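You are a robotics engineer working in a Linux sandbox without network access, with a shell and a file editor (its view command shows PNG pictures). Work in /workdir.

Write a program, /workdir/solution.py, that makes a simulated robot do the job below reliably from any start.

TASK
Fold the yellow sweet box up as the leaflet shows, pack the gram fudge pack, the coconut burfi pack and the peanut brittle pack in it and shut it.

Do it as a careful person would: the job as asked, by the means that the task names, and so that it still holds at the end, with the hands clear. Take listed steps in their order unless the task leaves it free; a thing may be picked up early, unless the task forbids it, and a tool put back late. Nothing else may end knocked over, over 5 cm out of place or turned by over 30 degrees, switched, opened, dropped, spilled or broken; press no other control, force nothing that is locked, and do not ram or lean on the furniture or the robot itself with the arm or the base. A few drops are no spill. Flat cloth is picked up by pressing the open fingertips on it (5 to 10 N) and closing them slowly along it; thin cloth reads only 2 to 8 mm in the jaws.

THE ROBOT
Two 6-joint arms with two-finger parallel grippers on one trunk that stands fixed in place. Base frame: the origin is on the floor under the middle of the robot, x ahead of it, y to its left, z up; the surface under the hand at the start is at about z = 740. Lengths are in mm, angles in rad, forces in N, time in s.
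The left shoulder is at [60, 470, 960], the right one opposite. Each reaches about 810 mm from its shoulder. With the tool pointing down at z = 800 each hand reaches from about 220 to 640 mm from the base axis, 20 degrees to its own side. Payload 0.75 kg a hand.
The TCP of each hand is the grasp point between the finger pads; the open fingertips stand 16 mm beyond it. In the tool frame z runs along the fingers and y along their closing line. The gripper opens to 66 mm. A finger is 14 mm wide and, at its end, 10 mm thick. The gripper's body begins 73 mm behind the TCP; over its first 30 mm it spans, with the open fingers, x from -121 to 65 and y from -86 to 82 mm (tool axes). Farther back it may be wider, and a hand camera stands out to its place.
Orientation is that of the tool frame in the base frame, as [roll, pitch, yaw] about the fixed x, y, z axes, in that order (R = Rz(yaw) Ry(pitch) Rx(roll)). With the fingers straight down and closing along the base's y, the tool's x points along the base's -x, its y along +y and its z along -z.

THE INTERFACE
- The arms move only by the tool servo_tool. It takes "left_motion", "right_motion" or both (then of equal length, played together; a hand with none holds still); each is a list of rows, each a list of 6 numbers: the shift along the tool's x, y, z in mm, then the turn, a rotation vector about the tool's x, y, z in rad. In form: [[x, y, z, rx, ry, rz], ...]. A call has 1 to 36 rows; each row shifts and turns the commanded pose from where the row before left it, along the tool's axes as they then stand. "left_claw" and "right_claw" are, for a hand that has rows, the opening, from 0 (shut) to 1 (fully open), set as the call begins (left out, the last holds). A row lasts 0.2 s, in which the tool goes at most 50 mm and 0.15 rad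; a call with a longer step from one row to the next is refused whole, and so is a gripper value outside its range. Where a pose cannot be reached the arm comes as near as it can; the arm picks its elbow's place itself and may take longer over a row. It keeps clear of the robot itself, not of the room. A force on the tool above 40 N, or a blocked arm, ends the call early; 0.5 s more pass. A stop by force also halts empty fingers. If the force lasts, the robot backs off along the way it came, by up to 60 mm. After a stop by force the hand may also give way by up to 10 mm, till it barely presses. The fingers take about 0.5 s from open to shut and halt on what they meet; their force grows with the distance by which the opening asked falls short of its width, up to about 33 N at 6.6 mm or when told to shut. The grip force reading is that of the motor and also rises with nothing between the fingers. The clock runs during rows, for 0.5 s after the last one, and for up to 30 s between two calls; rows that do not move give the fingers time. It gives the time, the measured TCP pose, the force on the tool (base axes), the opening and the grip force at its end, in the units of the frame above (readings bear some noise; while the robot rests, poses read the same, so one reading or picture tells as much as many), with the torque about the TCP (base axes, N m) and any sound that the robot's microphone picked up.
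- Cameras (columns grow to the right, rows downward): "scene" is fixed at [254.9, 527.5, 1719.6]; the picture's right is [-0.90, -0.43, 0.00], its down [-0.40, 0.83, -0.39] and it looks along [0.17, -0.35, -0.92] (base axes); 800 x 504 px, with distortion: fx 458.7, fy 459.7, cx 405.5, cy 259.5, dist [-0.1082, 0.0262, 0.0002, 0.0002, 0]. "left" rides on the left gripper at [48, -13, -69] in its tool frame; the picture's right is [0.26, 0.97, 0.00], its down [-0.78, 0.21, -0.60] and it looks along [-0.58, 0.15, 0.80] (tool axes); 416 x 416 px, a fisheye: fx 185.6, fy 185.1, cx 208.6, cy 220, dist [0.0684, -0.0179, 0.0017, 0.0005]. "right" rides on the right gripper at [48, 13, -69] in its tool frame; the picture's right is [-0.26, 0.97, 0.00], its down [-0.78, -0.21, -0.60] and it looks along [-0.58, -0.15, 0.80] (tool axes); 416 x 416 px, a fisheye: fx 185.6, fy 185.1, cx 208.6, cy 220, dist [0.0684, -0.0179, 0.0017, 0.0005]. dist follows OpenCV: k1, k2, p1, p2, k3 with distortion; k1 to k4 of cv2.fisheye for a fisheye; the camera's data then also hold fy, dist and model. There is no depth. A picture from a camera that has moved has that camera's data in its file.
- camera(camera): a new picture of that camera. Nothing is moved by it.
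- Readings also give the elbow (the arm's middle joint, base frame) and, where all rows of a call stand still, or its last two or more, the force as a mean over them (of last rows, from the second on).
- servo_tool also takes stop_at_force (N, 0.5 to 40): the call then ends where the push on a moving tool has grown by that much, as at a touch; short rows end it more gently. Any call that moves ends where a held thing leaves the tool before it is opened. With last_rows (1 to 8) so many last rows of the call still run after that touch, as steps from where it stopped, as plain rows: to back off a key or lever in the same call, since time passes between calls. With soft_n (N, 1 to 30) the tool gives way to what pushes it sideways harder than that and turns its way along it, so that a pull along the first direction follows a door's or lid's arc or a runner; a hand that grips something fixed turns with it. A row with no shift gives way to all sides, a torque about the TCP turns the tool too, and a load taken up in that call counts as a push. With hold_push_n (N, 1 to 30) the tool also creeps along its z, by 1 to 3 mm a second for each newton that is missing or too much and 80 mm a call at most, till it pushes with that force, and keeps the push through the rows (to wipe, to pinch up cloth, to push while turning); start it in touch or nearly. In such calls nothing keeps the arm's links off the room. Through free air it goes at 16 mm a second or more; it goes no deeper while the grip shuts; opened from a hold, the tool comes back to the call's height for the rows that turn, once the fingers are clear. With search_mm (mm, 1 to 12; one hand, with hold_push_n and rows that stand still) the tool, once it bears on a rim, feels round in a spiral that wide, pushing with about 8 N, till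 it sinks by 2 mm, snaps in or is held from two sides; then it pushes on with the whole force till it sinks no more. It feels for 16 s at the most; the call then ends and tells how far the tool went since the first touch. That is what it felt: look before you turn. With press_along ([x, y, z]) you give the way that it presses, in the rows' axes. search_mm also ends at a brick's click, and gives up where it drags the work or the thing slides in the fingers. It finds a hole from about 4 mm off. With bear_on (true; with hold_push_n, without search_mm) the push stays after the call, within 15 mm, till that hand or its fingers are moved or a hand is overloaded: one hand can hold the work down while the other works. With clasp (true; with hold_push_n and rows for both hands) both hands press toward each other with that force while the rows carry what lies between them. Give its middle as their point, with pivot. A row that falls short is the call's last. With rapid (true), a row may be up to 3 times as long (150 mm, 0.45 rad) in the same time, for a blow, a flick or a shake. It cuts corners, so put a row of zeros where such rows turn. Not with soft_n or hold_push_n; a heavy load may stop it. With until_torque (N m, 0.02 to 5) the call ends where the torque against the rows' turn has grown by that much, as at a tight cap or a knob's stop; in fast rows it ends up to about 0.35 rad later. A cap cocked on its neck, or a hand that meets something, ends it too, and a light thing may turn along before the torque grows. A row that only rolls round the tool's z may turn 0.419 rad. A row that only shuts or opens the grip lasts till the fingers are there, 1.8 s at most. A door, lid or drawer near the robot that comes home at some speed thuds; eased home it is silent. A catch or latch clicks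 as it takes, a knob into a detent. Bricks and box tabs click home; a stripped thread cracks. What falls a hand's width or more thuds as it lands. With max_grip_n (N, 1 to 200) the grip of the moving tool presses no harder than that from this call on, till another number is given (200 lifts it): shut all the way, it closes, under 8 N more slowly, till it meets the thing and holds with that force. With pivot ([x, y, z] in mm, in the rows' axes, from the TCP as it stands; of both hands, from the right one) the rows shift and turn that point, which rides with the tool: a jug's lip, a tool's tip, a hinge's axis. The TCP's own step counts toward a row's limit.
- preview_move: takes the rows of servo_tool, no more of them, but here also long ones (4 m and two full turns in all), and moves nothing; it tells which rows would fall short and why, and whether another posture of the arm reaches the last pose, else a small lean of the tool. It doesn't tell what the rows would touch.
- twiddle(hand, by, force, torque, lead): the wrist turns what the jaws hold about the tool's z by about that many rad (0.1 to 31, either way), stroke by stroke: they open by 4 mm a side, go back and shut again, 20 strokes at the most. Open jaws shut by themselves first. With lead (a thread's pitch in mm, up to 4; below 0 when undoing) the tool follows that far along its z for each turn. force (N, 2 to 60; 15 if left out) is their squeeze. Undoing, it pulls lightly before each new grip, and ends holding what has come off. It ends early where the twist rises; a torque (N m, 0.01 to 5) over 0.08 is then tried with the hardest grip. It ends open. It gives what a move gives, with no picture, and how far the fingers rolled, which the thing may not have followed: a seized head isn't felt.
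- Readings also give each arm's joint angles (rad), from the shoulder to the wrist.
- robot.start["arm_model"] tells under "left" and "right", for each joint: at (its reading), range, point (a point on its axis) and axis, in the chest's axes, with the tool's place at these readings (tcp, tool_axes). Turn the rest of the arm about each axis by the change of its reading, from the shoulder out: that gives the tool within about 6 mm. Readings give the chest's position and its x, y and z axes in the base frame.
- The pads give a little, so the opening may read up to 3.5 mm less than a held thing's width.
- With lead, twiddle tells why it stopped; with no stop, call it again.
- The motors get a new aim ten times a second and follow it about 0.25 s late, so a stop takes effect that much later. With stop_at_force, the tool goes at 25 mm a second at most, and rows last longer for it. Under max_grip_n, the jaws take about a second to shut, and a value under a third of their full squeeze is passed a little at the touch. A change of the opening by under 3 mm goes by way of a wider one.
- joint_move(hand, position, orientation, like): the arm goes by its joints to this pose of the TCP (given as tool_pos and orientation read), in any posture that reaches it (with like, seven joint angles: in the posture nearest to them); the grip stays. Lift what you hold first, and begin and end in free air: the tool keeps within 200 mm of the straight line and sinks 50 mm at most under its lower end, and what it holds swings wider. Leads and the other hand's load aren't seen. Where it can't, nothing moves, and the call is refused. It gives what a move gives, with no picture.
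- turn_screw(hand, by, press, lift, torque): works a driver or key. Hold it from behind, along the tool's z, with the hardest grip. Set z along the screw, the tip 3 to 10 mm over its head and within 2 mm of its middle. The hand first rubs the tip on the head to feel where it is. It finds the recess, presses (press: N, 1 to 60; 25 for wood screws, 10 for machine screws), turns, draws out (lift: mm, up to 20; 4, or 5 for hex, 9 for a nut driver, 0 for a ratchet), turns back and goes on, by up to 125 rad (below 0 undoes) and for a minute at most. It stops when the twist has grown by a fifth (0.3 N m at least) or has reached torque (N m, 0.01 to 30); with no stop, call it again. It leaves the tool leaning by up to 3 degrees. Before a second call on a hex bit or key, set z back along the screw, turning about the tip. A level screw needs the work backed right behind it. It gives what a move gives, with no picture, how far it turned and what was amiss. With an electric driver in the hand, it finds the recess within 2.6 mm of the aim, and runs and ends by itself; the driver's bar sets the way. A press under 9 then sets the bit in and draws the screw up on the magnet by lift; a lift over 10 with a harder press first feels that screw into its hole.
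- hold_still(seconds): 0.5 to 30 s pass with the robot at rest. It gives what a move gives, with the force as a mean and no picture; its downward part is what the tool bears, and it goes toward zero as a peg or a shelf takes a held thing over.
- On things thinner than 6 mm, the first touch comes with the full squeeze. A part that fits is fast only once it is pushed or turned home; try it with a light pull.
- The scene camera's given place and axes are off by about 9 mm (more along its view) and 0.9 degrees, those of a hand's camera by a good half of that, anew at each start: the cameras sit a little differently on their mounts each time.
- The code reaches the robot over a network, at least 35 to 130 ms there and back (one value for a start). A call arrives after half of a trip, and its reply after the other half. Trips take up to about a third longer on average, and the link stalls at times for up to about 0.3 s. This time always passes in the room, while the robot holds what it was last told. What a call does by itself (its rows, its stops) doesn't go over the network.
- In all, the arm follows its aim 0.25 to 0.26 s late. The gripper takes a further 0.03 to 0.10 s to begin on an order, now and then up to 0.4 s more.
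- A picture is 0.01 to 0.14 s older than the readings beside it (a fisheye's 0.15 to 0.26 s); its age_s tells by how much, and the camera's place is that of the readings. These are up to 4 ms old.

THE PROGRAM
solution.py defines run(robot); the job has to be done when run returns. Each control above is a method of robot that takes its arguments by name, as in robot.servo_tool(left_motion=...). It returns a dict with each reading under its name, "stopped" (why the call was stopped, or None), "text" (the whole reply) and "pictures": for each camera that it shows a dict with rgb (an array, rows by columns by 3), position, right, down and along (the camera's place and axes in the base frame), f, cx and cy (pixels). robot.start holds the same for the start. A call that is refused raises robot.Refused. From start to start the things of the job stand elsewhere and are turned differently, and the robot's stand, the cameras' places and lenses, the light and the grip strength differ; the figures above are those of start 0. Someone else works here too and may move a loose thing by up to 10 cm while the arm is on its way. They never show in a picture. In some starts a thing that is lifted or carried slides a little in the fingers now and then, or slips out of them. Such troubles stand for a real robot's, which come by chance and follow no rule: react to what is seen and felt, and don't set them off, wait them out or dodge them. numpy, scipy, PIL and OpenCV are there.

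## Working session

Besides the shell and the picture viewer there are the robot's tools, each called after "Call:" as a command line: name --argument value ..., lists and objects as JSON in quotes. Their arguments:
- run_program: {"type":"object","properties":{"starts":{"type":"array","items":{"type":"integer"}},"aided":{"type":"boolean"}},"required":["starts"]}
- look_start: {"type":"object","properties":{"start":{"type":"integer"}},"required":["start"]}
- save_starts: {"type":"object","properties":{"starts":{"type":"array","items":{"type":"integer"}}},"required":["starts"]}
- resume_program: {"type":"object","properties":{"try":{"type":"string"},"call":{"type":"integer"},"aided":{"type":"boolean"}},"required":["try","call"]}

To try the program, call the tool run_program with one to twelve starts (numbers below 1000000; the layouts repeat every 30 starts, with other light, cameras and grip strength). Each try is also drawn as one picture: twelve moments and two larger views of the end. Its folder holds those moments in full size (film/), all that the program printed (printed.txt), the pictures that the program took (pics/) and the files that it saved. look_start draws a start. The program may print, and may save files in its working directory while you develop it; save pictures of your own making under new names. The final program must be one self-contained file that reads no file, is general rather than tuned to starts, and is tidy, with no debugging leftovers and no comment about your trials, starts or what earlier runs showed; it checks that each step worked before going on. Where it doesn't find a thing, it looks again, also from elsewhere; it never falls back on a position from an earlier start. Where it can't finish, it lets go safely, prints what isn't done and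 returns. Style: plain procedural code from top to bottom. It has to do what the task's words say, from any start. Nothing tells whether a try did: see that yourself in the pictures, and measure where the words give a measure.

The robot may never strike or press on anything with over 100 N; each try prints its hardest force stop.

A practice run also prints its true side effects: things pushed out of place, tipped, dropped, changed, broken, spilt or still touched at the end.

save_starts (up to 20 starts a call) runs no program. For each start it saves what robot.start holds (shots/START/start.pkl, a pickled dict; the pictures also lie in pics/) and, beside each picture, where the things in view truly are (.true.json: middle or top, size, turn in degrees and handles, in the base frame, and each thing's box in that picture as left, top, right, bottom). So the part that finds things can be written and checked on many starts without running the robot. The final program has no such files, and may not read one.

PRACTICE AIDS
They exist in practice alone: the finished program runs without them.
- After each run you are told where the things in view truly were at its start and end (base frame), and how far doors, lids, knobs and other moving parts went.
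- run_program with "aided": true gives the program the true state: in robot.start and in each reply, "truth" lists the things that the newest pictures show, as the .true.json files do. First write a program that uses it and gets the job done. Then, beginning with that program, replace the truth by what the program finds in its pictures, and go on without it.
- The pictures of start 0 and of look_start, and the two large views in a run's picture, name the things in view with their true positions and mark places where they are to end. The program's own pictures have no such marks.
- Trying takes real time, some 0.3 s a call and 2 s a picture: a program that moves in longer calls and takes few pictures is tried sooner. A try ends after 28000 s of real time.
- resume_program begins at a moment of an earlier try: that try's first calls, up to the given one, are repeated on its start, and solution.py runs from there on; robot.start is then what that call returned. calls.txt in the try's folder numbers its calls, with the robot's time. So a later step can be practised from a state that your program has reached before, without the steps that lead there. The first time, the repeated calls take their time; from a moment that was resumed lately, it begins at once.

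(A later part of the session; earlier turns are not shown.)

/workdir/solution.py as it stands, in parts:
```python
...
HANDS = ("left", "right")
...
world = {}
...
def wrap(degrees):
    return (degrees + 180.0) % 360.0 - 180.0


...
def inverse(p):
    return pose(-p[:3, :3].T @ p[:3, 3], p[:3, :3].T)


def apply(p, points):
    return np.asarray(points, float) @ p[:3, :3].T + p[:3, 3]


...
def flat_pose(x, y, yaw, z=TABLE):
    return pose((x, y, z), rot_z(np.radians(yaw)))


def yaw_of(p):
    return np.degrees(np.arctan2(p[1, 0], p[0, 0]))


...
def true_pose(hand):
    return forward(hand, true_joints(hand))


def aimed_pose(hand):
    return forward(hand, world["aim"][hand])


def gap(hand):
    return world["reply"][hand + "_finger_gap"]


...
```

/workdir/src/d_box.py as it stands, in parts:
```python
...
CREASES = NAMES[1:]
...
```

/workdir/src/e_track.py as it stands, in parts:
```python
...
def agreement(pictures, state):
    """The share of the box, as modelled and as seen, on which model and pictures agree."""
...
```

```bash
cd /workdir; cat src/g_pack.py src/h_job.py
```

```text
# ---------------------------------------------------------------- packing

HOLD = 56.0


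def pack_grasp(tilt=0, shift=22, skew=0, side=0):
    """The tool pose on a pack, in the pack's frame; the hand leans along the pack, and a little across it if it must."""
    axes = rotation(leaning(skew, 90) * np.radians(side)) @ tool_axes(leaning(skew, tilt), leaning(skew + 90, 90))
    return tool_at((shift, 0, -4 + HOLD / 2 * abs(sind(side))), axes, (7, 0, TIP))


def both_ways(pack):
    return pack, pack @ pose(axes=rot_z(np.pi))


def within_reach(hand, grasp, room=0.04):
    return room_in_joints(hand, [grasp, raised(grasp, 60), grasp @ pose((0, 0, -90))]) > room


def rest_place(hand):
    """Where a hand waits on its way between the tray and the box."""
    return downward(hand, apply(world["box"], (150, -130, 220)) if hand == "left" else PARK[hand])


def holding(hand):
    return PACK[2] - 6 < gap(hand) < PACK[1] + 6


def take(hand, name, pack, grasp):
    """Goes to a pack, looks where it is by now, takes it and lifts it. Returns whether it is in the jaws."""
    swing(hand, rest_place(hand))
    swing(hand, pack @ grasp @ pose((0, 0, -90)), grip=HOLD + 4)
    world["packs"][name] = seen = find_pack([look(hand)], name, pack)
    if seen is None or np.linalg.norm((seen - pack)[:2, 3]) > 25:
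        return False
    goal = max(both_ways(seen), key=lambda p: p[:, 0] @ pack[:, 0]) @ grasp
    if not within_reach(hand, goal, 0):
        return False
    move(hand, goal @ pose((0, 0, -35)))
    settle(hand)
    if move(hand, goal, step=8):
        set_grip(hand, 0)
    move(hand, raised(goal, 60), step=15, carrying=True)
    world["packs"][name] = None
    return holding(hand)


def bring_nearer(name, spot):
    """Moves a pack to a spot on the table where the left hand can take it upright."""
    options = sorted(((tilt / 48 + abs(side) / 4 + abs(skew) / 10 - shift / 24, tilt, shift, skew, side)
                      for tilt in range(0, 49, 6) for shift in (0, -12, -24)
                      for skew in (0, -15, 15) for side in (0, -6, 6, -12, 12)))
    for _, tilt, shift, skew, side in options:
        grasp = pack_grasp(tilt, shift, skew, side)
        for hand in HANDS:
            there = flat_pose(*spot, heading_from(hand, spot) + 25 * (hand == "left"), TABLE + PACK[2] / 2)
            release = there @ pack_grasp(tilt, shift)
            for pack in both_ways(world["packs"][name]):
                if within_reach(hand, pack @ grasp, 0.02) and within_reach(hand, release, 0.01):
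                    if take(hand, name, pack, grasp) and swing(hand, raised(release, 60), carrying=True):
                        move(hand, raised(release, 15))
                        settle(hand)
                        move(hand, release, step=5)
                        set_grip(hand, HOLD + 4)
                        move(hand, release @ pose((0, 0, -90)))
                        world["packs"][name] = there
                    swing(hand, rest_place(hand), grip=OPENING)
                    return
    raise Trouble(f"the {name} pack lies out of reach")


def in_slot(slot, x, height):
    """The tool pose that holds a pack over the box's floor, leaning away from the side wall and the lid."""
    lean = rot_y(np.radians(-15 * slot)) @ rot_z(-np.pi / 2)
    return world["box"] @ pose((x, -3, CARD + PACK[2] / 2 + height), lean) @ pack_grasp(-4)


def put_in(name, slot):
    """Puts a pack in the box on the left (-1), on the right (1) or between the two. Returns False if it is too far."""
    above = in_slot(0, 0, 100)
    aside = pose(apply(world["box"], (40, -90, 150)), above[:3, :3])
    packs = [pack for pack in both_ways(world["packs"][name]) if within_reach("left", pack @ pack_grasp())]
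    if not packs:
        return False
    pack = min(packs, key=lambda p: np.abs(joints_for("left", p @ pack_grasp()) - joints_for("left", above)).max())
    if take("left", name, pack, pack_grasp()):
        swing("left", aside)
        move("left", above)
        if holding("left"):
            move("left", in_slot(slot, 30 * slot, 50), in_slot(slot, 47 * slot, 28), step=12)
            settle("left")
            move("left", in_slot(slot, 51 * slot, 8 if slot else 17), step=5)
            set_grip("left", PACK[1] + 8)
            move("left", in_slot(slot, 42 * slot, 40), above, step=12)
        move("left", aside)
    else:
        swing("left", rest_place("left"), grip=OPENING)
    return True


def lies_in_box(pack):
    return pack is not None and np.all(np.abs((inverse(world["box"]) @ pack)[:2, 3]) < (88, 52))


# ---------------------------------------------------------------- shutting

def bend_tuck(peak=105):
    """Takes the tuck flap by its edge and folds it square; the spring left in it will hold the lid shut."""
    now = angle("tuck")

    def grasp(a):
        return folded(crease("tuck"), a) @ tool_at((48, 0, 0), tool_axes((-1, 0, 0), -UP), (0, 0, 7))

    move("left", raised(aimed_pose("left"), 100))
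    swing("left", grasp(now) @ pose((0, 0, -55)), grip=46)
    settle("left")
    move("left", grasp(now), step=8)
    set_grip("left", 0)
    if gap("left") > 0.9:
        move("left", *map(grasp, np.linspace(now, peak, 22)))
        pause(3)
        move("left", *map(grasp, np.linspace(peak, 58, 9)))
    set_grip("left", 46)
    move("left", aimed_pose("left") @ pose((0, 0, -90)))
    observe(tuck=46, lid=3)


def shut_lid(bent=114):
    """One finger bends the tuck flap in, the other lies on the lid, and together they lead both into the box."""
    frame = crease("lid", 0, back=90)
    frame[:3, 3] = crease("lid")[:3, 3]
    start = angle("lid") + angle("back") - 90

    def on_tuck(lid, tuck):
        return apply(folded(folded(np.eye(4), lid) @ pose((119.8, 0, 0)), tuck), (43, 0, -CARD / 2))

    def fork(point, lean, width):
        axes = rot_y(-np.radians(lean)) @ tool_axes((-1, 0, 0), (0, 0, -1))
        return frame @ tool_at(point, axes, (0, -width / 2, TIP))

    closed = fork((CARD / 2, 0, 62 + OPENING + 8), 0, OPENING)
    if start < 68:
        way = [fork(on_tuck(start, a) + (PAD * max(0, cosd(a)), 0, 0), 0, OPENING)
               for a in np.linspace(angle("tuck"), bent, 12)]
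        move("left", raised(aimed_pose("left"), 80))
        swing("left", raised(way[0], 45), grip=OPENING)
        move("left", raised(way[0], 15))
        settle("left")
        move("left", *way, step=6)
        for lid in np.linspace(start, 72, 9):
            lean = np.interp(lid, (min(start, 50), 58, 72), (0, 20, 30))
            point = on_tuck(lid, bent)
            width = (apply(inverse(folded(np.eye(4), lid)), point)[2] + CARD / 2) / cosd(lid - lean)
            move("left", fork(point, lean, width), grip=width, step=8)
    else:
        swing("left", raised(closed, 70), grip=OPENING)
    move("left", raised(closed, 12), grip=OPENING, step=6)
    move("left", raised(closed, -3), step=4)
    press("left", -4 * UP, (0, OPENING / 2, TIP))
    pause(10)
    let_up("left", 90)
    observe(lid=90, tuck=90)


# ---------------------------------------------------------------- where to work

FLAP_SPOT = (225, 0)
RIGHT_SPOTS = ((215, 30), (215, -30), (135, 30), (125, 95), (125, -95))
HOME = flat_pose(400, 340, -65)


def footprint(box, **folds):
    """Points on the outline of the parts of the box that are low enough to touch the tray."""
    points = placed(panel_poses(box, [folds.get(name, world["fold"][name]) for name in CREASES]), *RIM)
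    return points[points[:, 2] < TABLE + 25]


def tray_gap(points):
    """How far these points stay from the tray, which reaches a little beyond the packs as they first lay."""
    return min((np.abs(apply(inverse(pack), points)[:, :2]) - (70, 45)).max(1).min() for pack in world["tray"])


def plan_places():
    """A near place for raising the back wall and a far one for the front wall, clear of the tray and in reach."""
    def places(y, yaw):
        return flat_pose(np.clip(world["place"][0], 315, 345 + 2.5 * (yaw + 87)), y, yaw), flat_pose(438, y, yaw)

    def cost(option):
        near, far = places(*option)
        room = min(tray_gap(footprint(near)), *(tray_gap(footprint(box, back=90)) for box in between(near, far, 2)))
        stretch = distance_from("right", apply(far, (*FLAP_SPOT, 0)))
        return max(0, 10 - room) + 2 * max(0, stretch - 705) + 0.4 * abs(option[1] + 87) + 0.05 * abs(option[0] - 315)

    return places(*min(((y, yaw) for y in range(300, 430, 5) for yaw in (-87, -91, -95, -99)), key=cost))


def turned_place():
    """A place for the box turned round, with its finished side in reach of the right hand."""
    def cost(box):
        return (3 * max(0, 14 - tray_gap(footprint(box))) + 500 * max(0, 0.06 - room_in_joints("right", [corner_hold(box)]))
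                + 0.1 * np.linalg.norm(box[:2, 3] - (360, 210)))

    return min((flat_pose(x, y, 65) for x in range(330, 371, 5) for y in range(200, 281, 5)), key=cost)


def free_spot():
    """A spot on the table, clear of tray and box, that both hands reach."""
    def cost(spot):
        to_box = np.linalg.norm(footprint(world["box"])[:, :2] - spot, axis=1).min()
        return (3 * max(0, 65 - tray_gap([(*spot, TABLE)])) + max(0, 115 - to_box)
                + 0.3 * max(distance_from("left", spot) + 120, distance_from("right", spot)))

    return min(((x, y) for x in range(int(max(310, world["place"][0] - 100)), 500, 10) for y in range(-20, 200, 10)), key=cost)


def is_at(goal, tolerance=(12, 12, 5)):
    return np.all(np.abs([*(world["box"] - goal)[:2, 3], wrap(yaw_of(world["box"]) - yaw_of(goal))]) < tolerance)


def slide_toward(goal):
    """Slides the box toward a place with both hands, as far as the right one reaches.

    Where it reaches no part of the card, the left hand alone first shifts the box."""
    def plan(box):
        """How many tenths of the way both hands can go, and with which spot under the right one."""
        way = [box] + between(box, goal, 10)
        clear = [tray_gap(footprint(b)) > min(0, tray_gap(footprint(goal))) - 8 for b in way]

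        def tenths(spot):
            points = [apply(b, (*spot, CARD)) for b in way]
            good = [free and p[0] > 305 and room_in_joints("right", [pressing_pose("right", p)]) > 0
                    for free, p in zip(clear, points)]
            return (good + [False]).index(False) - 1

        spot = max(RIGHT_SPOTS if flat else RIGHT_SPOTS[:2], key=tenths)
        return tenths(spot), spot, way

    let_go_of_box()
    here, flat = world["box"], angle("back") < 30
    count, spot, way = plan(here)
    if count >= 3:
        pin("right", spot, 7)
        pin("left", (0, 190) if flat else (60, -55), 7)
        slide(HANDS, way[count])
    else:
        shifts = [(x - here[0, 3], y - here[1, 3], 0) for x in goal[0, 3] + np.arange(-20, 41, 20) for y in range(240, 420, 20)]
        shift = max(shifts, key=lambda s: plan(pose(s) @ here)[0] - np.linalg.norm(s) / 100)
        pin("left", (0, 190) if flat else (60, -55), 7)
        slide(["left"], pose(shift) @ here)
    observe()


def let_go_of_box():
    if world["push"]["right"].any():
        let_up("right", 30)


def hold_box():
    """Makes sure that the right hand holds the box down: by the flat right side, or later by the finished corner."""
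    for _ in range(3):
        if facing() > 0:
            goal, tolerance = pressing_pose("right", apply(world["box"], (*FLAP_SPOT, CARD))), 22
        else:
            goal, tolerance = corner_hold(world["box"]), 13
        if world["push"]["right"].any() and np.linalg.norm((true_pose("right") - goal)[:3, 3]) < tolerance:
            return
        let_go_of_box()
        if facing() > 0:
            pin("right", FLAP_SPOT, 17, OPENING)
        else:
            hold_corner()
        observe()


# ---------------------------------------------------------------- the job

def repeat(action, until, tries=3, held=True):
    """Does something until it has worked. Returns whether it has."""
    for _ in range(tries):
        if held and not until():
            hold_box()
        if until():
            return True
        action()
    return until()


def require(worked, complaint):
    if not worked:
        raise Trouble(complaint)


def move_box(goal, tolerance):
    repeat(lambda: slide_toward(goal), lambda: is_at(goal, tolerance), 5, held=False)
    require(is_at(goal, 2 * np.array(tolerance)), "the box could not be slid to where the hands reach it")


def turn_box(goal, turn):
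    let_go_of_box()
    park("right")
    start = yaw_of(world["box"])
    require(repeat(lambda: carry_box(goal, turn - wrap(yaw_of(world["box"]) - start - turn / 2) - turn / 2),
                   lambda: is_at(goal, (14, 14, 8)), 4, held=False), "the box could not be turned round")


def raise_walls():
    near, far = plan_places()
    move_box(near, (12, 12, 5))
    for _ in range(4):
        if angle("back") < 15:
            require(repeat(lift_wing, lambda: angle("wing") > 18, 4), "the lid could not be lifted off the table")
        if repeat(overfold_back_wall, lambda: angle("back") > 85, 1):
            break
    require(angle("back") > 76, "the back wall does not stay up")
    for _ in range(4):
        move_box(far, (14 if angle("front") < 30 else 25, 14, 7))
        repeat(lift_front_wall, lambda: angle("front") > 7, 1)
        if angle("front") > 7 and repeat(overfold_front_wall, lambda: angle("front") > 84, 1):
            break
    require(angle("front") > 76, "the front wall does not stay up")
    move_box(far, (30, 20, 10))


def fold_side():
    """Folds the near side: its ears in, its outer wall up, its inner wall over and down into the slots, and its wing."""
    def stands():
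        return angle("outer") > 83 and flap_angles()[2] > 252

    for ear in ("back ear", "front ear", "back ear"):
        require(repeat(lambda: fold_in(ear), lambda: angle(ear) > 68), f"the {named(ear)} does not stay folded")
    if facing() > 0:
        repeat(nudge_back_wall, lambda: angle("back") > 80, 1)
    clicks = world["clicks"]
    for _ in range(4):
        require(repeat(lift_flap, lambda: flap_angles()[2] > 15, 4), "a side could not be lifted off the table")
        require(repeat(curl_flap, lambda: angle("outer") > 33 and flap_angles()[2] > 60), "a side could not be raised")
        if facing() > 0:
            repeat(nudge_front_wall, lambda: angle("front") > 86, 1)
        repeat(crease_wall_top, stands, 1)
        if repeat(roll_side, stands, 1):
            for force in (22, 26):
                repeat(lambda: seat_side(force), lambda: force > 22 and (world["clicks"] > clicks or not stands()), 1)
        if stands():
            break
    require(stands(), "a side wall does not stay folded")
    world["locked"] |= {named(part) for part in ("outer", "top", "inner", "front ear", "back ear")}
    repeat(lambda: fold_in("wing", 155), lambda: angle("wing") > 85, 2)


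def fold_box():
    survey()
    world["packs"] = find_packs(PACKS)
    world["tray"] = list(world["packs"].values())
    observe()
    raise_walls()
    fold_side()
    turn_box(turned_place(), -180)
    fold_side()
    turn_box(HOME, 180)


def pack_box():
    for name, slot in zip(PACKS, (-1, 1, 0)):
        for _ in range(8):
            if world["packs"][name] is None:
                world["packs"][name] = find_pack(observe(), name, world["box"])
            if world["packs"][name] is None:
                world["packs"].update(find_packs([name]))
            if lies_in_box(world["packs"][name]):
                break
            if not put_in(name, slot):
                bring_nearer(name, free_spot())
        require(lies_in_box(world["packs"][name]), f"the {name} pack could not be put in the box")


def shut_box():
    for _ in range(4):
        if angle("lid") < 25:
            for wing in ("left wing", "right wing"):
                repeat(lambda: fold_in(wing, 145), lambda: angle(wing) > 85, 2, held=False)
            require(repeat(bend_tuck, lambda: angle("tuck") > 30, held=False), "the tuck flap does not stay bent")
        shut_lid()
        if angle("lid") + angle("back") > 174:
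            return
    raise Trouble("the lid does not stay shut")


def clear_hands():
    """Lets go of everything and parks both hands."""
    for hand in HANDS:
        press(hand, (0, 0, 0))
        set_grip(hand, OPENING, max_grip_n=200)
        for clear in (raised(aimed_pose(hand), 90), aimed_pose(hand) @ pose((0, 0, -60))):
            if room_in_joints(hand, between(aimed_pose(hand), clear, 4)) > 0:
                move(hand, clear)
                break
        park(hand)


def run(robot):
    start_arms(robot)
    steps = [("folding the box", fold_box), ("packing it", pack_box), ("shutting it", shut_box)]
    try:
        while steps:
            steps[0][1]()
            steps.pop(0)
    except (Trouble, robot.Refused) as trouble:
        print(f"Not done: {', '.join(text for text, _ in steps)}, because {trouble}.")
    clear_hands()
```

```bash
cd /workdir; cat dev/h.py dev/dry.py dev/off.py dev/tk.py; cat lastlog tr; ls runs | tail -5; ls runs/$(ls runs | tail -1) | head -30; df -h . | tail -1
```

```text
# ---------------------------------------------------------------- practice harness
import pickle, time, os, re
np.set_printoptions(precision=1, suppress=True, linewidth=220)
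TR = {}
def log(*a, **k):
    with open('log.txt', 'a') as f: print(*a, file=f, **k)
def short(n): return n.replace('yellow sweet box', 'box').replace('box ', '')
STRICT = [True]; FOCUS = []
import traceback
def where():
    return '>'.join('%s:%d' % (f.name, f.lineno) if i else f.name for i, f in enumerate(traceback.extract_stack()) if f.filename.endswith('solution.py') and f.name not in ('f', 'where', 'trace', 'play', 'run', '<module>'))
def trace(n, k, rep):
    world['reply'] = rep
    with open('trace.txt', 'a') as f:
        for h in HANDS:
            if h + '_motion' not in k: continue
            B = ebox() if 'bias' in world and 'box' in TR else world['box']
            txt = rep['text']; short = 'SHORT' if ('fell short' in txt or 'falls short' in txt or 'not reach' in txt) else ''
            print(n, h[0], re.sub(r':\d+', '', where()), len(k[h + '_motion']), 'tip', apply(inverse(B) @ true_pose(h), (0, 0, 16)), 'miss', (true_pose(h) - aimed_pose(h))[:3, 3] @ B[:3, :3], 'F', force(h) @ B[:3, :3], 'g', gap(h), short, angles() if 'box' in TR else '', file=f)
class Counting:
    def __init__(s, r): s.r = r; s.n = 0; s.start = r.start; s.Refused = r.Refused; s.note(r.start)
    def note(s, rep):
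        for t in rep.get('truth', []) or []: TR[short(t['name'])] = dict(t, n=s.n)
    def __getattr__(s, name):
        def f(**k):
            rep = getattr(s.r, name)(**k); s.n += 1; s.note(rep)
            if name == 'servo_tool' and 'box' in world: trace(s.n, k, rep)
            if rep.get('stopped'):
                log('  STOP', s.n, rep['stopped'][:90], where())
                if STRICT[0] and 'passed its limit' in rep['stopped']: raise SystemExit
            if any('out of reach' in key for key in rep):
                log('  SHORT', s.n, [rep[key] for key in rep if 'out of reach' in key], where()); raise SystemExit
            txt = rep.get('text', '')
            for l in txt.split('\n'):
                if l and not re.match(r'(time|left_|right_|chest|left joints|right joints|stopped|truth|taken)', l): log('  TXT', s.n, l[:150])
            odd = [k for k in rep if not re.match(r'(time|left_|right_|chest|left joints|right joints|stopped|truth|text|pictures|taken)', k)]
            if odd: log('  KEY', s.n, [(k, str(rep[k])[:60]) for k in odd])
            return rep
        return f
def abbr(k): return ''.join(w[0] for w in k.split()) if k != 'lid' else k
def tbox():
    b = TR['box']; return flat_pose(b['centre'][0], b['centre'][1], b['yaw'])
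def angles(n=None):
    n = world['robot'].n - 1 if n is None else n
    s = ' '.join(('%s=%.1f%s' if FOCUS else '%s=%.0f%s') % (abbr(k), v['now'], '' if v['n'] > n else '?') for k, v in sorted(TR.items()) if 'now' in v and abs(v['now']) > 2.5 and (not FOCUS or abbr(k) in FOCUS))
    if 'lwt' in FOCUS or 'rwt' in FOCUS:
        o, t, i = (TR[('left' if 'lwt' in FOCUS else 'right') + k]['now'] for k in (' outer wall', ' wall top', ' inner wall'))
        s += ' tab X %.1f Z %.2f' % (-97 - 72.5 * cosd(o) - 5.8 * cosd(o + t) - 73.7 * cosd(o + t + i), 72.5 * sind(o) + 5.8 * sind(o + t) + 73.7 * sind(o + t + i) - 0.85)
    b = TR['box']; return s + ' | box %s yaw %s tilt %s%s' % ([int(v) for v in b['centre']], int(b['yaw']), b['tilt'], '' if b['n'] > n else '?')
def save(name):
    w = {k: v for k, v in world.items() if k not in ('robot',)}
    w['reply'] = {k: v for k, v in w['reply'].items() if k != 'pictures'}
    run = os.path.basename(os.getcwd())
    pickle.dump((w, TR, world['robot'].n), open('ck_%s.pkl' % name, 'wb')); log('== checkpoint', name, 'call', world['robot'].n, 't', world['reply']['time'])
def load(robot, run, name):
    w, tr, n = pickle.load(open('/workdir/runs/%s/ck_%s.pkl' % (run, name), 'rb'))
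    world.update(w); world.setdefault('pinned', {}); world.setdefault('spot', {h: np.zeros(3) for h in HANDS}); TR.update(tr); world['robot'] = Counting(robot); world['robot'].n = n
    if 'left_tool_pos' in robot.start:
        log('resume diff', np.array(robot.start['left_tool_pos']) - w['reply']['left_tool_pos'], np.array(robot.start['right_tool_pos']) - w['reply']['right_tool_pos'])
def force(h): return np.array(world['reply'][h + '_ft_force'])
force_ = force
def btip(h, spot=(0, 0, TIP)): return apply(inverse(tbox()) @ true_pose(h), spot)
def bias():
    world['bias'] = flat_pose(*world['place']) @ inverse(tbox())
def ebox(): return world['bias'] @ tbox()
def etip(h, spot=(0, 0, TIP)): return apply(inverse(ebox()) @ true_pose(h), spot)
def in_box(point, along, closing, spot=(0, 0, TIP), box=None):
    return (ebox() if box is None else box) @ tool_at(point, tool_axes(along, closing), spot)
def best_flip(h, p):
    a, b = p, p @ pose(axes=rot_z(np.pi))
    return min((a, b), key=lambda x: abs(joints_for(h, x)[5]))
def down_on(h, p, grip=None, f=3):
    swing(h, raised(p, 60), grip=grip); move(h, raised(p, 6)); settle(h); move(h, p, step=3); press(h, -f * UP)
def tname(n):
    side, _, rest = n.partition(' ')
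    if n in ('front', 'back'): return n + ' wall'
    if n == 'tuck': return 'tuck flap'
    if n == 'lid': return n
    return side + ' ' + {'outer': 'outer wall', 'top': 'wall top', 'inner': 'inner wall', 'wing': 'lid wing'}.get(rest, rest)
NOBS = [0]
def truth_state():
    return ebox(), {n: TR.get(tname(n), {}).get('now', 0.0) for n in PANELS}
def observe(y=0.0, **expected):
    before = (world.get('box'), dict(world.get('fold', {})))
    if 'box' not in world: world['box'] = ebox()
    n0 = world['robot'].n
    pics = look_round(y) + [look('scene')]
    world['box'], world['fold'] = truth_state()
    fresh = {n: TR.get(tname(n), {}).get('n', -1) > n0 for n in PANELS}
    NOBS[0] += 1
    true_fold = dict(world['fold'])
    for n, v in expected.items():
        if not fresh[n.replace('_', ' ')]: world['fold'][n.replace('_', ' ')] = v
    pickle.dump(dict(pics=[{k: v for k, v in p.items() if k not in ('smooth', 'bright', 'yellow')} for p in pics], before=before, box=world['box'], fold=true_fold, fresh=fresh,
                     cal={k: world[k] for k in ('offset', 'mount', 'shoulder')}, where=where(), expected=expected), open('obs_%02d.pkl' % NOBS[0], 'wb'))
    log('obs%d' % NOBS[0], angles(n0))
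    if TR['box']['tilt'] > 12: raise SystemExit
def miss(h): return (true_pose(h) - aimed_pose(h))[:3, 3]
def report(h, poses):
    q = None
    for p in poses:
        q = joints_for(h, p); e = np.linalg.norm((forward(h, q) - p)[:3, 3])
        log('   q', q, 'tip', p[:3, 3], ('OUT %.0f' % e if e > 0.5 else '') + (' LIMIT' if np.any(q > JOINT_HIGH) or np.any(q < JOINT_LOW) else ''))
def true_packs():
    out = {}
    for n in ('gram fudge pack', 'coconut burfi pack', 'peanut brittle pack'):
        t = TR[n]; out[n] = world['bias'] @ flat_pose(t['centre'][0], t['centre'][1], t['yaw'], t['centre'][2])
    return out
def pack_log():
    log('  packs', *[(apply(inverse(tbox()), TR[n]['centre']).round(), int(wrap(TR[n]['yaw'] - TR['box']['yaw'])), TR[n]['tilt']) for n in ('gram fudge pack', 'coconut burfi pack', 'peanut brittle pack')])
"""dry run of solution.py: no robot, ideal tracking; observe(**expected) sets folds. usage: dry.py [x y yaw]"""
import sys, pickle, traceback, numpy as np
G={'__name__':'dry'}; exec(compile(open('/workdir/solution.py').read(),'solution.py','exec'),G)
globals().update({k:v for k,v in G.items() if k!='__name__'})
def grid(x,y,z): return np.array(np.meshgrid(x,y,z)).reshape(3,-1).T
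def body(hand):
    sy=-13 if hand=='left' else 13
    return {'rail':grid([-20,20],np.linspace(-86,86,9),[-103,-73]),'fish':grid([40,65],[sy-20,sy,sy+20],[-105,-70]),'d405':grid([-121,-105,-90,-75,-60,-40],[-25,0,25],[-130,-100,-75]),'finger':np.array([(x,y*(G['OPEN'][hand]/2+5+0.3*(16-z)),z) for x in (-7,7) for y in (-1,1) for z in (16,-10,-40)]),'motor':grid([-30,30],[-35,35],[-230,-200,-160,-120])}
def panel_dist(P):
    out={}
    for name,T in zip(NAMES,panel_poses(world['box'],[world['fold'][n] for n in CREASES])):
        c=PANELS[name][3]; L=apply(inverse(T),P)
        d=np.array([max(0,-cv2.pointPolygonTest(c.astype(np.float32),(float(x),float(y)),True)) for x,y in L[:,:2]])
        out[name]=np.hypot(d,L[:,2]).min()
    k=min(out,key=out.get); return out[k],k
def play(paths,grips=None,**k):
    G['OPEN'].update(grips or {})
    for h,path in paths.items():
        worst={}
        for q in path[::2]+[path[-1]]:
            p=forward(h,q); o=[x for x in HANDS if x!=h][0]; O=apply(aimed_pose(o),np.vstack(list(body(o).values())))
            _,el,wr=arm_points(h,q); parts={n:apply(p,v) for n,v in body(h).items()}
            parts['forearm']=np.array([el+(wr-el)*t+d for t in np.linspace(0,1,9) for d in 30*np.vstack([np.eye(3),-np.eye(3)])])
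            for n,P in parts.items():
                z=(P[:,2]-np.where(P[:,0]<190,833,740)).min()
                if n=='finger' and 'swing' not in G['where'](): continue
                d,pn=panel_dist(P); oo=np.linalg.norm(P[:,None]-O,axis=2).min()
                for key,val,lim in ((n+'/ground',z,15),(n+'/'+pn,d,12),(n+'/other',oo,30)):
                    if val<lim: worst[key]=min(worst.get(key,99),round(float(val)))
        q=np.array(path); room=min((q-JOINT_LOW).min(),(JOINT_HIGH-q).min())
        if 'slide' in G['where'](): worst={}
        if worst or room<0.05: print(h,G['where']().replace('>move','')[-60:],'room %.2f'%room,worst)
        world['aim'][h]=path[-1]
    return True
def observe(y=0.0,**k): G['look_round'](y); world['fold'].update({n.replace('_',' '):v for n,v in k.items()})
def load(robot,run,name):
    w,tr,n=pickle.load(open('/workdir/runs/%s/ck_%s.pkl'%(run,name),'rb')); world.update(w); G['TR'].update(tr); world.setdefault('pinned', {}); world.setdefault('spot',{h:np.zeros(3) for h in HANDS})
    if 'box' not in world: world['box']=flat_pose(*world['place']); world['fold']={k:0.0 for k in PANELS}
    if len(sys.argv)>3: world['box']=flat_pose(*map(float,sys.argv[1:4]))
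G['OPEN']={'left':66,'right':66}
nop=lambda *a,**k:0
G.update(play=play,observe=observe,load=load,settle=nop,press=nop,pause=nop,look=nop,bias=nop,log=nop,angles=nop,miss=nop,save=nop,report=nop,btip=nop,etip=nop,snap=nop,force=nop,force_=nop,pack_log=nop,holding=lambda h:True,true_pose=aimed_pose)
ob=G['bring_nearer']
def bn(pack,spot):
    ob(pack,spot)
    for n,p in G['true_packs']().items():
        if np.allclose(p,pack): G['TR'][n].update(centre=[*spot,749],yaw=65)
G['bring_nearer']=bn
oj=G['room_in_joints']
try: G['run'](None); print('dry ok')
except G['Trouble'] as e:
    tb=e.__traceback__; names=[]
    while tb: f=tb.tb_frame; names.append('%s:%d'%(f.f_code.co_name,tb.tb_lineno)); tb=tb.tb_next
    print('TROUBLE',e,names[1:]); L=f.f_locals
    way=L.get('way') or [L.get('goal')]
    for p in way[::max(1,len(way)//6)]+[way[-1]]: print(np.round(joints_for(L['hand'],p),2),p[:3,3].round())
"""offline helpers: exec the sources with a nominal robot"""
import glob, pickle, numpy as np
src=''.join(open(f).read() for f in sorted(glob.glob('/workdir/src/[a-y]_*.py')))
exec(src)
np.set_printoptions(precision=2, suppress=True, linewidth=200)
w,tr,n=pickle.load(open('/workdir/runs/010_start0/ck_cal.pkl','rb')); world.update(w)
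world['fold']={k:0.0 for k in PANELS}
def grid(x,y,z): return np.array(np.meshgrid(x,y,z)).reshape(3,-1).T
def body(hand, g=66):
    sy=-13 if hand=='left' else 13
    pts={'rail':grid([-20,20],np.linspace(-86,86,9),[-103,-73]),'fish':grid([40,65],[sy-20,sy,sy+20],[-105,-70]),'d405':grid([-121,-90,-60],[-25,0,25],[-130,-100,-75]),
         'motor':grid([-30,30],[-35,35],[-230,-200,-160,-120])}
    return pts
def clear(hand,p):
    """lowest height over table / platform of hand parts"""
    out={}
    for k,v in body(hand).items():
        P=apply(p,v); h=P[:,2]-np.where(P[:,0]<190,833,740); out[k]=int(h.min())
    return out
def show(hand, poses, tag=''):
    for p in poses:
        q=joints_for(hand,p); print(tag,'q',q,'tcp',p[:3,3].round(),'room %.2f'%room_in_joints(hand,[p]),clear(hand,p))
world.setdefault('spot',{h:np.zeros(3) for h in HANDS}); world.setdefault('pinned',{})
"""tracker evaluation: tk.py glob [draw]"""
import sys,time
exec(open('/workdir/dev/off.py').read())
def ab(k): return ''.join(w[0] for w in k.split()) if k!='lid' else k
def loadobs(f):
    o=pickle.load(open(f,'rb')); world.update(o['cal']); pics=[]
    for p in o['pics']:
        if p['name']=='scene': continue
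        rgb=cv2.GaussianBlur(p['rgb'].astype(np.float32),(0,0),0.7)
        pics.append(add_evidence(dict(p,smooth=rgb,bright=rgb.max(-1),yellow=yellowness(rgb))))
    return o,pics
def draw(pics,state,z=2):
    out=[]
    for p in pics:
        im=cv2.resize(p['rgb'][...,::-1],None,fx=z,fy=z,interpolation=cv2.INTER_CUBIC)
        c,px,n=edges_in(p,state,state_poses(state))
        for k,(x,y) in zip(c,px): cv2.circle(im,(int(z*x+z/2),int(z*y+z/2)),1,(255,0,0) if EDGE_IS_CREASE[k] else (0,0,255),-1)
        out.append(im[:int(290*z)])
    return np.vstack(out)
if __name__=='__main__':
    ims=[]
    for f in sorted(sum((glob.glob(g) for g in sys.argv[1].split(',')),[])):
        t=time.time(); o,pics=loadobs(f); box,fold=o['before']
        if box is None: box=o['box']
        fold=fold or {k:0.0 for k in PANELS}
        worked={k.replace('_',' '):v for k,v in o.get('expected',{}).items()}
        for k in CREASES:
            if o['fresh'][k] and abs(o['fold'][k]-fold[k])>15 and k not in worked: worked[k]=o['fold'][k]+8
        world['locked']=[s+' '+n for s in ('left','right') for n in ('outer','top','inner','front ear','back ear') if fold[s+' outer']>85 and s+' outer' not in worked]
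        s=track(pics,box,fold,worked); T=o['box']
        print(f[5:8],f[-6:-4],'%.0fs'%(time.time()-t),'d %.1f %.1f %.1f'%(s[0]-T[0,3],s[1]-T[1,3],wrap(s[2]-yaw_of(T))),' '.join('%s=%.0f/%.0f%s'%(ab(k),v,o['fold'][k],'' if o['fresh'][k] else '?') for k,v in zip(CREASES,s[3:]) if abs(v-o['fold'][k])>3),flush=True)
        if len(sys.argv)>2: ims.append(draw(pics,s,1.5))
    if ims: cv2.imwrite('/workdir/tmp/a.png',np.hstack(ims))
#!/bin/bash
n=$(ls /workdir/runs | sort -V | tail -1 | cut -d_ -f1)
for d in /workdir/runs/${n}_*; do echo "## $d"; cut -c1-${1:-220} $d/log.txt; grep -v '^$' $d/printed.txt | tail -8 | cut -c1-300; done
#!/bin/bash
n=$(ls /workdir/runs | sort -V | tail -1 | cut -d_ -f1)
d=$(ls -d /workdir/runs/${n}_start${3:-*} | head -1)
awk -v a=$1 -v b=$2 '$1>=a && $1<=b' $d/trace.txt | sed 's/  */ /g; s/\[ /[/g; s/ \]/]/g; s/>move//; s/\.0,/,/g; s/\.0\]/]/g' | cut -c1-${4:-230}
055_start0
056_start0
057_start0
058_start0
059_start0
calls.txt
ck_packed.pkl
ck_top2.pkl
ck_tuck.pkl
ck_turned.pkl
ck_wings.pkl
film
film.png
log.txt
obs_01.pkl
obs_02.pkl
obs_03.pkl
obs_04.pkl
obs_05.pkl
obs_06.pkl
obs_07.pkl
obs_08.pkl
obs_09.pkl
obs_10.pkl
obs_11.pkl
obs_12.pkl
obs_13.pkl
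obs_14.pkl
obs_15.pkl
obs_16.pkl
obs_17.pkl
obs_18.pkl
obs_19.pkl
pics
printed.txt
/dev/vda        252G  2.4G   79G   3% /
```

```bash
cd /workdir; cp dev/h.py dev/h_old.py; cp dev/dry.py dev/dry_old.py
cat > dev/h.py <<'EOF'


# ---------------------------------------------------------------- practice harness
import pickle, time, os, re, traceback
np.set_printoptions(precision=1, suppress=True, linewidth=220)
TR = {}; DEV = {'obs': 0}
def log(*a, **k):
    with open('log.txt', 'a') as f: print(*a, file=f, **k)
def short(n): return n.replace('yellow sweet box', 'box').replace('box ', '')
SKIP = ('f', 'where', 'trace', 'play', 'run', '<module>', '<lambda>', 'repeat', 'move', 'fold_box', 'job', 'dev_observe', 'dev_find', 'dev_survey', 'dev_wrap', '<dictcomp>', '<listcomp>')
def where():
    return '>'.join(f.name for f in traceback.extract_stack() if f.filename.endswith('solution.py') and f.name not in SKIP)
def force(h): return np.array(world['reply'][h + '_ft_force'])
def trace(n, k, rep):
    world['reply'] = rep
    with open('trace.txt', 'a') as f:
        for h in HANDS:
            if h + '_motion' not in k: continue
            B = world['box']
            print(n, h[0], where(), len(k[h + '_motion']), 'tip', apply(inverse(B) @ true_pose(h), (0, 0, 16)), 'miss', (true_pose(h) - aimed_pose(h))[:3, 3] @ B[:3, :3], 'F', force(h) @ B[:3, :3], 'g', gap(h), angles(n - 1, True) if 'box' in TR else '', file=f)
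class Counting:
    def __init__(s, r): s.r = r; s.n = 0; s.start = r.start; s.Refused = r.Refused; s.note(r.start)
    def note(s, rep):
        for t in rep.get('truth', []) or []: TR[short(t['name'])] = dict(t, n=s.n)
    def __getattr__(s, name):
        def f(**k):
            rep = getattr(s.r, name)(**k); s.n += 1; s.note(rep)
            if name == 'servo_tool' and 'box' in world: trace(s.n, k, rep)
            if rep.get('stopped'): log('  STOP', s.n, rep['stopped'][:110], where())
            odd = [k for k in rep if not re.match(r'(time|left_|right_|chest|left joints|right joints|stopped|truth|text|pictures|taken)', k)]
            if odd: log('  KEY', s.n, [(k, str(rep[k])[:60]) for k in odd], where())
            return rep
        return f
def abbr(k): return ''.join(w[0] for w in k.split()) if k != 'lid' else k
def tbox():
    b = TR['box']; return flat_pose(b['centre'][0], b['centre'][1], b['yaw'])
def ebox(): return world['bias'] @ tbox()
def tname(n):
    side, _, rest = n.partition(' ')
    if n in ('front', 'back'): return n + ' wall'
    if n == 'tuck': return 'tuck flap'
    if n == 'lid': return n
    return side + ' ' + {'outer': 'outer wall', 'top': 'wall top', 'inner': 'inner wall', 'wing': 'lid wing'}.get(rest, rest)
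def angles(n, fresh_only=False):
    s = ' '.join('%s=%.0f%s' % (abbr(k), TR[tname(k)]['now'], '' if TR[tname(k)]['n'] > n else '?') for k in CREASES if tname(k) in TR and abs(TR[tname(k)]['now']) > 2.5 and (TR[tname(k)]['n'] > n or not fresh_only))
    b = TR['box']; return s + (' | box %s yaw %s tilt %s' % ([int(v) for v in b['centre']], int(b['yaw']), b['tilt']) if b['n'] > n else '')
def save(name):
    w = {k: v for k, v in world.items() if k not in ('robot',)}
    w['reply'] = {k: v for k, v in w['reply'].items() if k != 'pictures'}
    pickle.dump((w, TR, world['robot'].n, DEV), open('ck_%s.pkl' % name, 'wb'))
def load(robot, run, name):
    w, tr, n, dev = pickle.load(open('/workdir/runs/%s/ck_%s.pkl' % (run, name), 'rb'))
    world.update(w); TR.update(tr); DEV.update(dev); world['robot'] = Counting(robot); world['robot'].n = n
    if 'left_tool_pos' in robot.start:
        log('resume diff', np.array(robot.start['left_tool_pos']) - w['reply']['left_tool_pos'], np.array(robot.start['right_tool_pos']) - w['reply']['right_tool_pos'])
def bare(p): return {k: v for k, v in p.items() if k not in ('smooth', 'bright', 'yellow', 'votes', 'hidden', 'shade', 'edges', 'camera')}
def calib(): return {k: world[k] for k in ('offset', 'mount', 'shoulder')}
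real_observe, real_find, real_survey, real_track, real_run, real_calibrate = observe, find_pack, survey, track, run, calibrate
def track(pictures, box, folds, worked):
    t = time.process_time(); s = real_track(pictures, box, folds, worked)
    DEV['tracks'].append('%.2f' % agreement(pictures, s)); DEV['cpu'] = time.process_time() - t
    DEV['last'] = dict(pics=[bare(p) for p in pictures], start=box, before=dict(folds), worked=dict(worked), locked=set(world['locked']), state=s, cal=calib())
    return s
def dev_observe(**expected):
    n0 = world['robot'].n; DEV['tracks'] = []; DEV['obs'] += 1; box0 = world['box']
    try:
        return real_observe(**expected)
    finally:
        B = world['box']; F = world['fold']; txt = ''; o = dict(DEV.pop('last', {}), where=where())
        fresh = {n: TR.get(tname(n), {}).get('n', -1) > n0 for n in CREASES}; true = {n: TR.get(tname(n), {}).get('now', 0.0) for n in CREASES}
        if 'box' in TR and 'bias' in world:
            T = ebox(); o.update(box=T, fold=true, fresh=fresh, tilt=TR['box']['tilt'])
            txt = 'ERR %.0f %.0f %.0f' % (*(B - T)[:2, 3], wrap(yaw_of(B) - yaw_of(T))) + ''.join(' %s=%.0f/%.0f' % (abbr(k), F[k], true[k]) for k in CREASES if fresh[k] and abs(F[k] - true[k]) > 5.5) + (' TILT %s' % TR['box']['tilt'] if TR['box']['tilt'] > 1 else '')
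        pickle.dump(o, open('obs_%02d.pkl' % DEV['obs'], 'wb'))
        log('%02d' % DEV['obs'], 'c%d' % world['robot'].n, 't%d' % world['reply']['time'], where().split('>')[-1], '(%.0f %.0f %.0f)' % (*B[:2, 3], yaw_of(B)),
            ' '.join('%s=%.0f' % (abbr(k), F[k]) for k in CREASES if k not in world['locked'] and abs(F[k]) > 3), 'A', ','.join(DEV['tracks']), txt)
        save('%02d' % DEV['obs'])
def dev_find(pictures, name, near=None):
    p = real_find(pictures, name, near); t = TR.get(name + ' pack'); txt = ''
    if t and p is not None and 'bias' in world:
        T = world['bias'] @ flat_pose(*t['centre'][:2], t['yaw'], t['centre'][2])
        txt = 'ERR %.0f %.0f %.0f z %.0f tilt %s%s' % (*(p - T)[:2, 3], wrap(2 * (yaw_of(p) - yaw_of(T))) / 2, t['centre'][2], t['tilt'], '' if t['n'] > world['robot'].n - 6 else ' (old)')
    DEV['packs'] = DEV.get('packs', 0) + 1
    pickle.dump(dict(pics=[bare(q) for q in pictures], name=name, near=near, found=p, cal=calib(), truth=t, bias=world.get('bias'), box=world.get('box'), fold=world.get('fold')), open('pk_%02d.pkl' % DEV['packs'], 'wb'))
    log('  pack%02d' % DEV['packs'], 'c%d' % world['robot'].n, where().split('>')[-1], name.split()[0], None if p is None else '(%.0f %.0f %.0f)' % (*p[:2, 3], yaw_of(p)), txt)
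    return p
def calibrate(pictures, fingers):
    pickle.dump(dict(pics=[bare(p) for p in pictures], fingers=[(bare(p), e) for p, e in fingers], world={k: world[k] for k in ('place', 'given', 'mount', 'offset', 'shoulder')}), open('cal.pkl', 'wb'))
    t = time.process_time(); r = real_calibrate(pictures, fingers)
    log('cal', {k: r.count(k) for k in set(r)}, 'cpu %.0f' % (time.process_time() - t), 'L', np.degrees(world['offset']['left']), 'R', np.degrees(world['offset']['right']))
    return r
def dev_survey():
    real_survey()
    if 'box' in TR:
        world['bias'] = flat_pose(*world['place']) @ inverse(tbox())
        log('place', world['place'], 'true', TR['box']['centre'], TR['box']['yaw'])
observe, find_pack, survey = dev_observe, dev_find, dev_survey
def run(robot):
    try:
        real_run(Counting(robot))
    except Exception:
        log(traceback.format_exc()); raise
    log('END c%d t%d' % (world['robot'].n, world['reply']['time']), angles(-1) if 'box' in TR else '')
def job(*steps):
    try:
        for s in steps: s()
    except Trouble as t:
        log('TROUBLE', t); print('TROUBLE', t)
    except Exception:
        log(traceback.format_exc()); raise
    log('END c%d t%d' % (world['robot'].n, world['reply']['time']), angles(-1) if 'box' in TR else '')
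EOF
./b; python3 -m pyflakes solution.py 2>&1 | head -20; python3 -c "
import pickle
L=pickle.load(open('tmp/layouts.pkl','rb')); print(L[0])"; cat tmp/plan.py | head -30
```

```text
python3.13: No module named pyflakes
{'box': (347.0, 310.0, -107.0), 'packs': {'gram fudge': (419.0, -28.0, -109.0), 'coconut burfi': (489.0, -54.0, -114.0), 'peanut brittle': (559.0, -81.0, -110.0)}, 'tray': None, 'q': {'left': array([ 0.438, -0.094,  1.766,  0.   ,  1.478,  0.435]), 'right': array([1.086, 0.503, 0.838, 0.   , 1.813, 1.084])}, 'shoulder': {'left': array([ 60., 470., 960.]), 'right': array([  60., -470.,  960.])}}
exec(open('dev/off.py').read())
L=pickle.load(open('tmp/layouts.pkl','rb'))
def clearance(packs,points):
    return min((np.abs(apply(inverse(p),points)[:,:2])-(70,45)).max(1).min() for p in packs)
flat=RIM[0][:,:3]; low=flat[flat[:,1]<63]
def pin_room(box,spot,force=18):
    p=pressing_pose('right',apply(box,(*spot,CARD))); q=joints_for('right',p); world['spot']['right']=np.array([7,0,TIP])
    qq=q+spring_for('right',q,-force*UP)+np.array([0,JOINT_LAG[1],0,0,0,0])-friction_and_sag('right',q)[1]
    return 1.221-qq[1], np.linalg.norm(apply(box,(*spot,0))[:2]-(60,-470)), q[2]
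for s,l in L.items():
    packs=[flat_pose(*p) for p in l['packs'].values()]; xa=np.clip(l['box'][0],315,345); out=[]
    for yaw in (-87,-94,-101):
        y=next(y for y in range(290,450,2) if clearance(packs,apply(flat_pose(xa,y,yaw),flat))>4 and all(clearance(packs,apply(flat_pose(x,y,yaw),low))>4 for x in (370,400,430,460)))
        out.append('y %d room %.2f D %.0f'%(y,*pin_room(flat_pose(435,y,yaw),(232,-20))[:2]))
    print(s,l['box'],'clear0 %.0f'%clearance(packs,apply(flat_pose(*l['box']),flat)),'tray',l['packs']['coconut burfi'],' | '.join(out))
```

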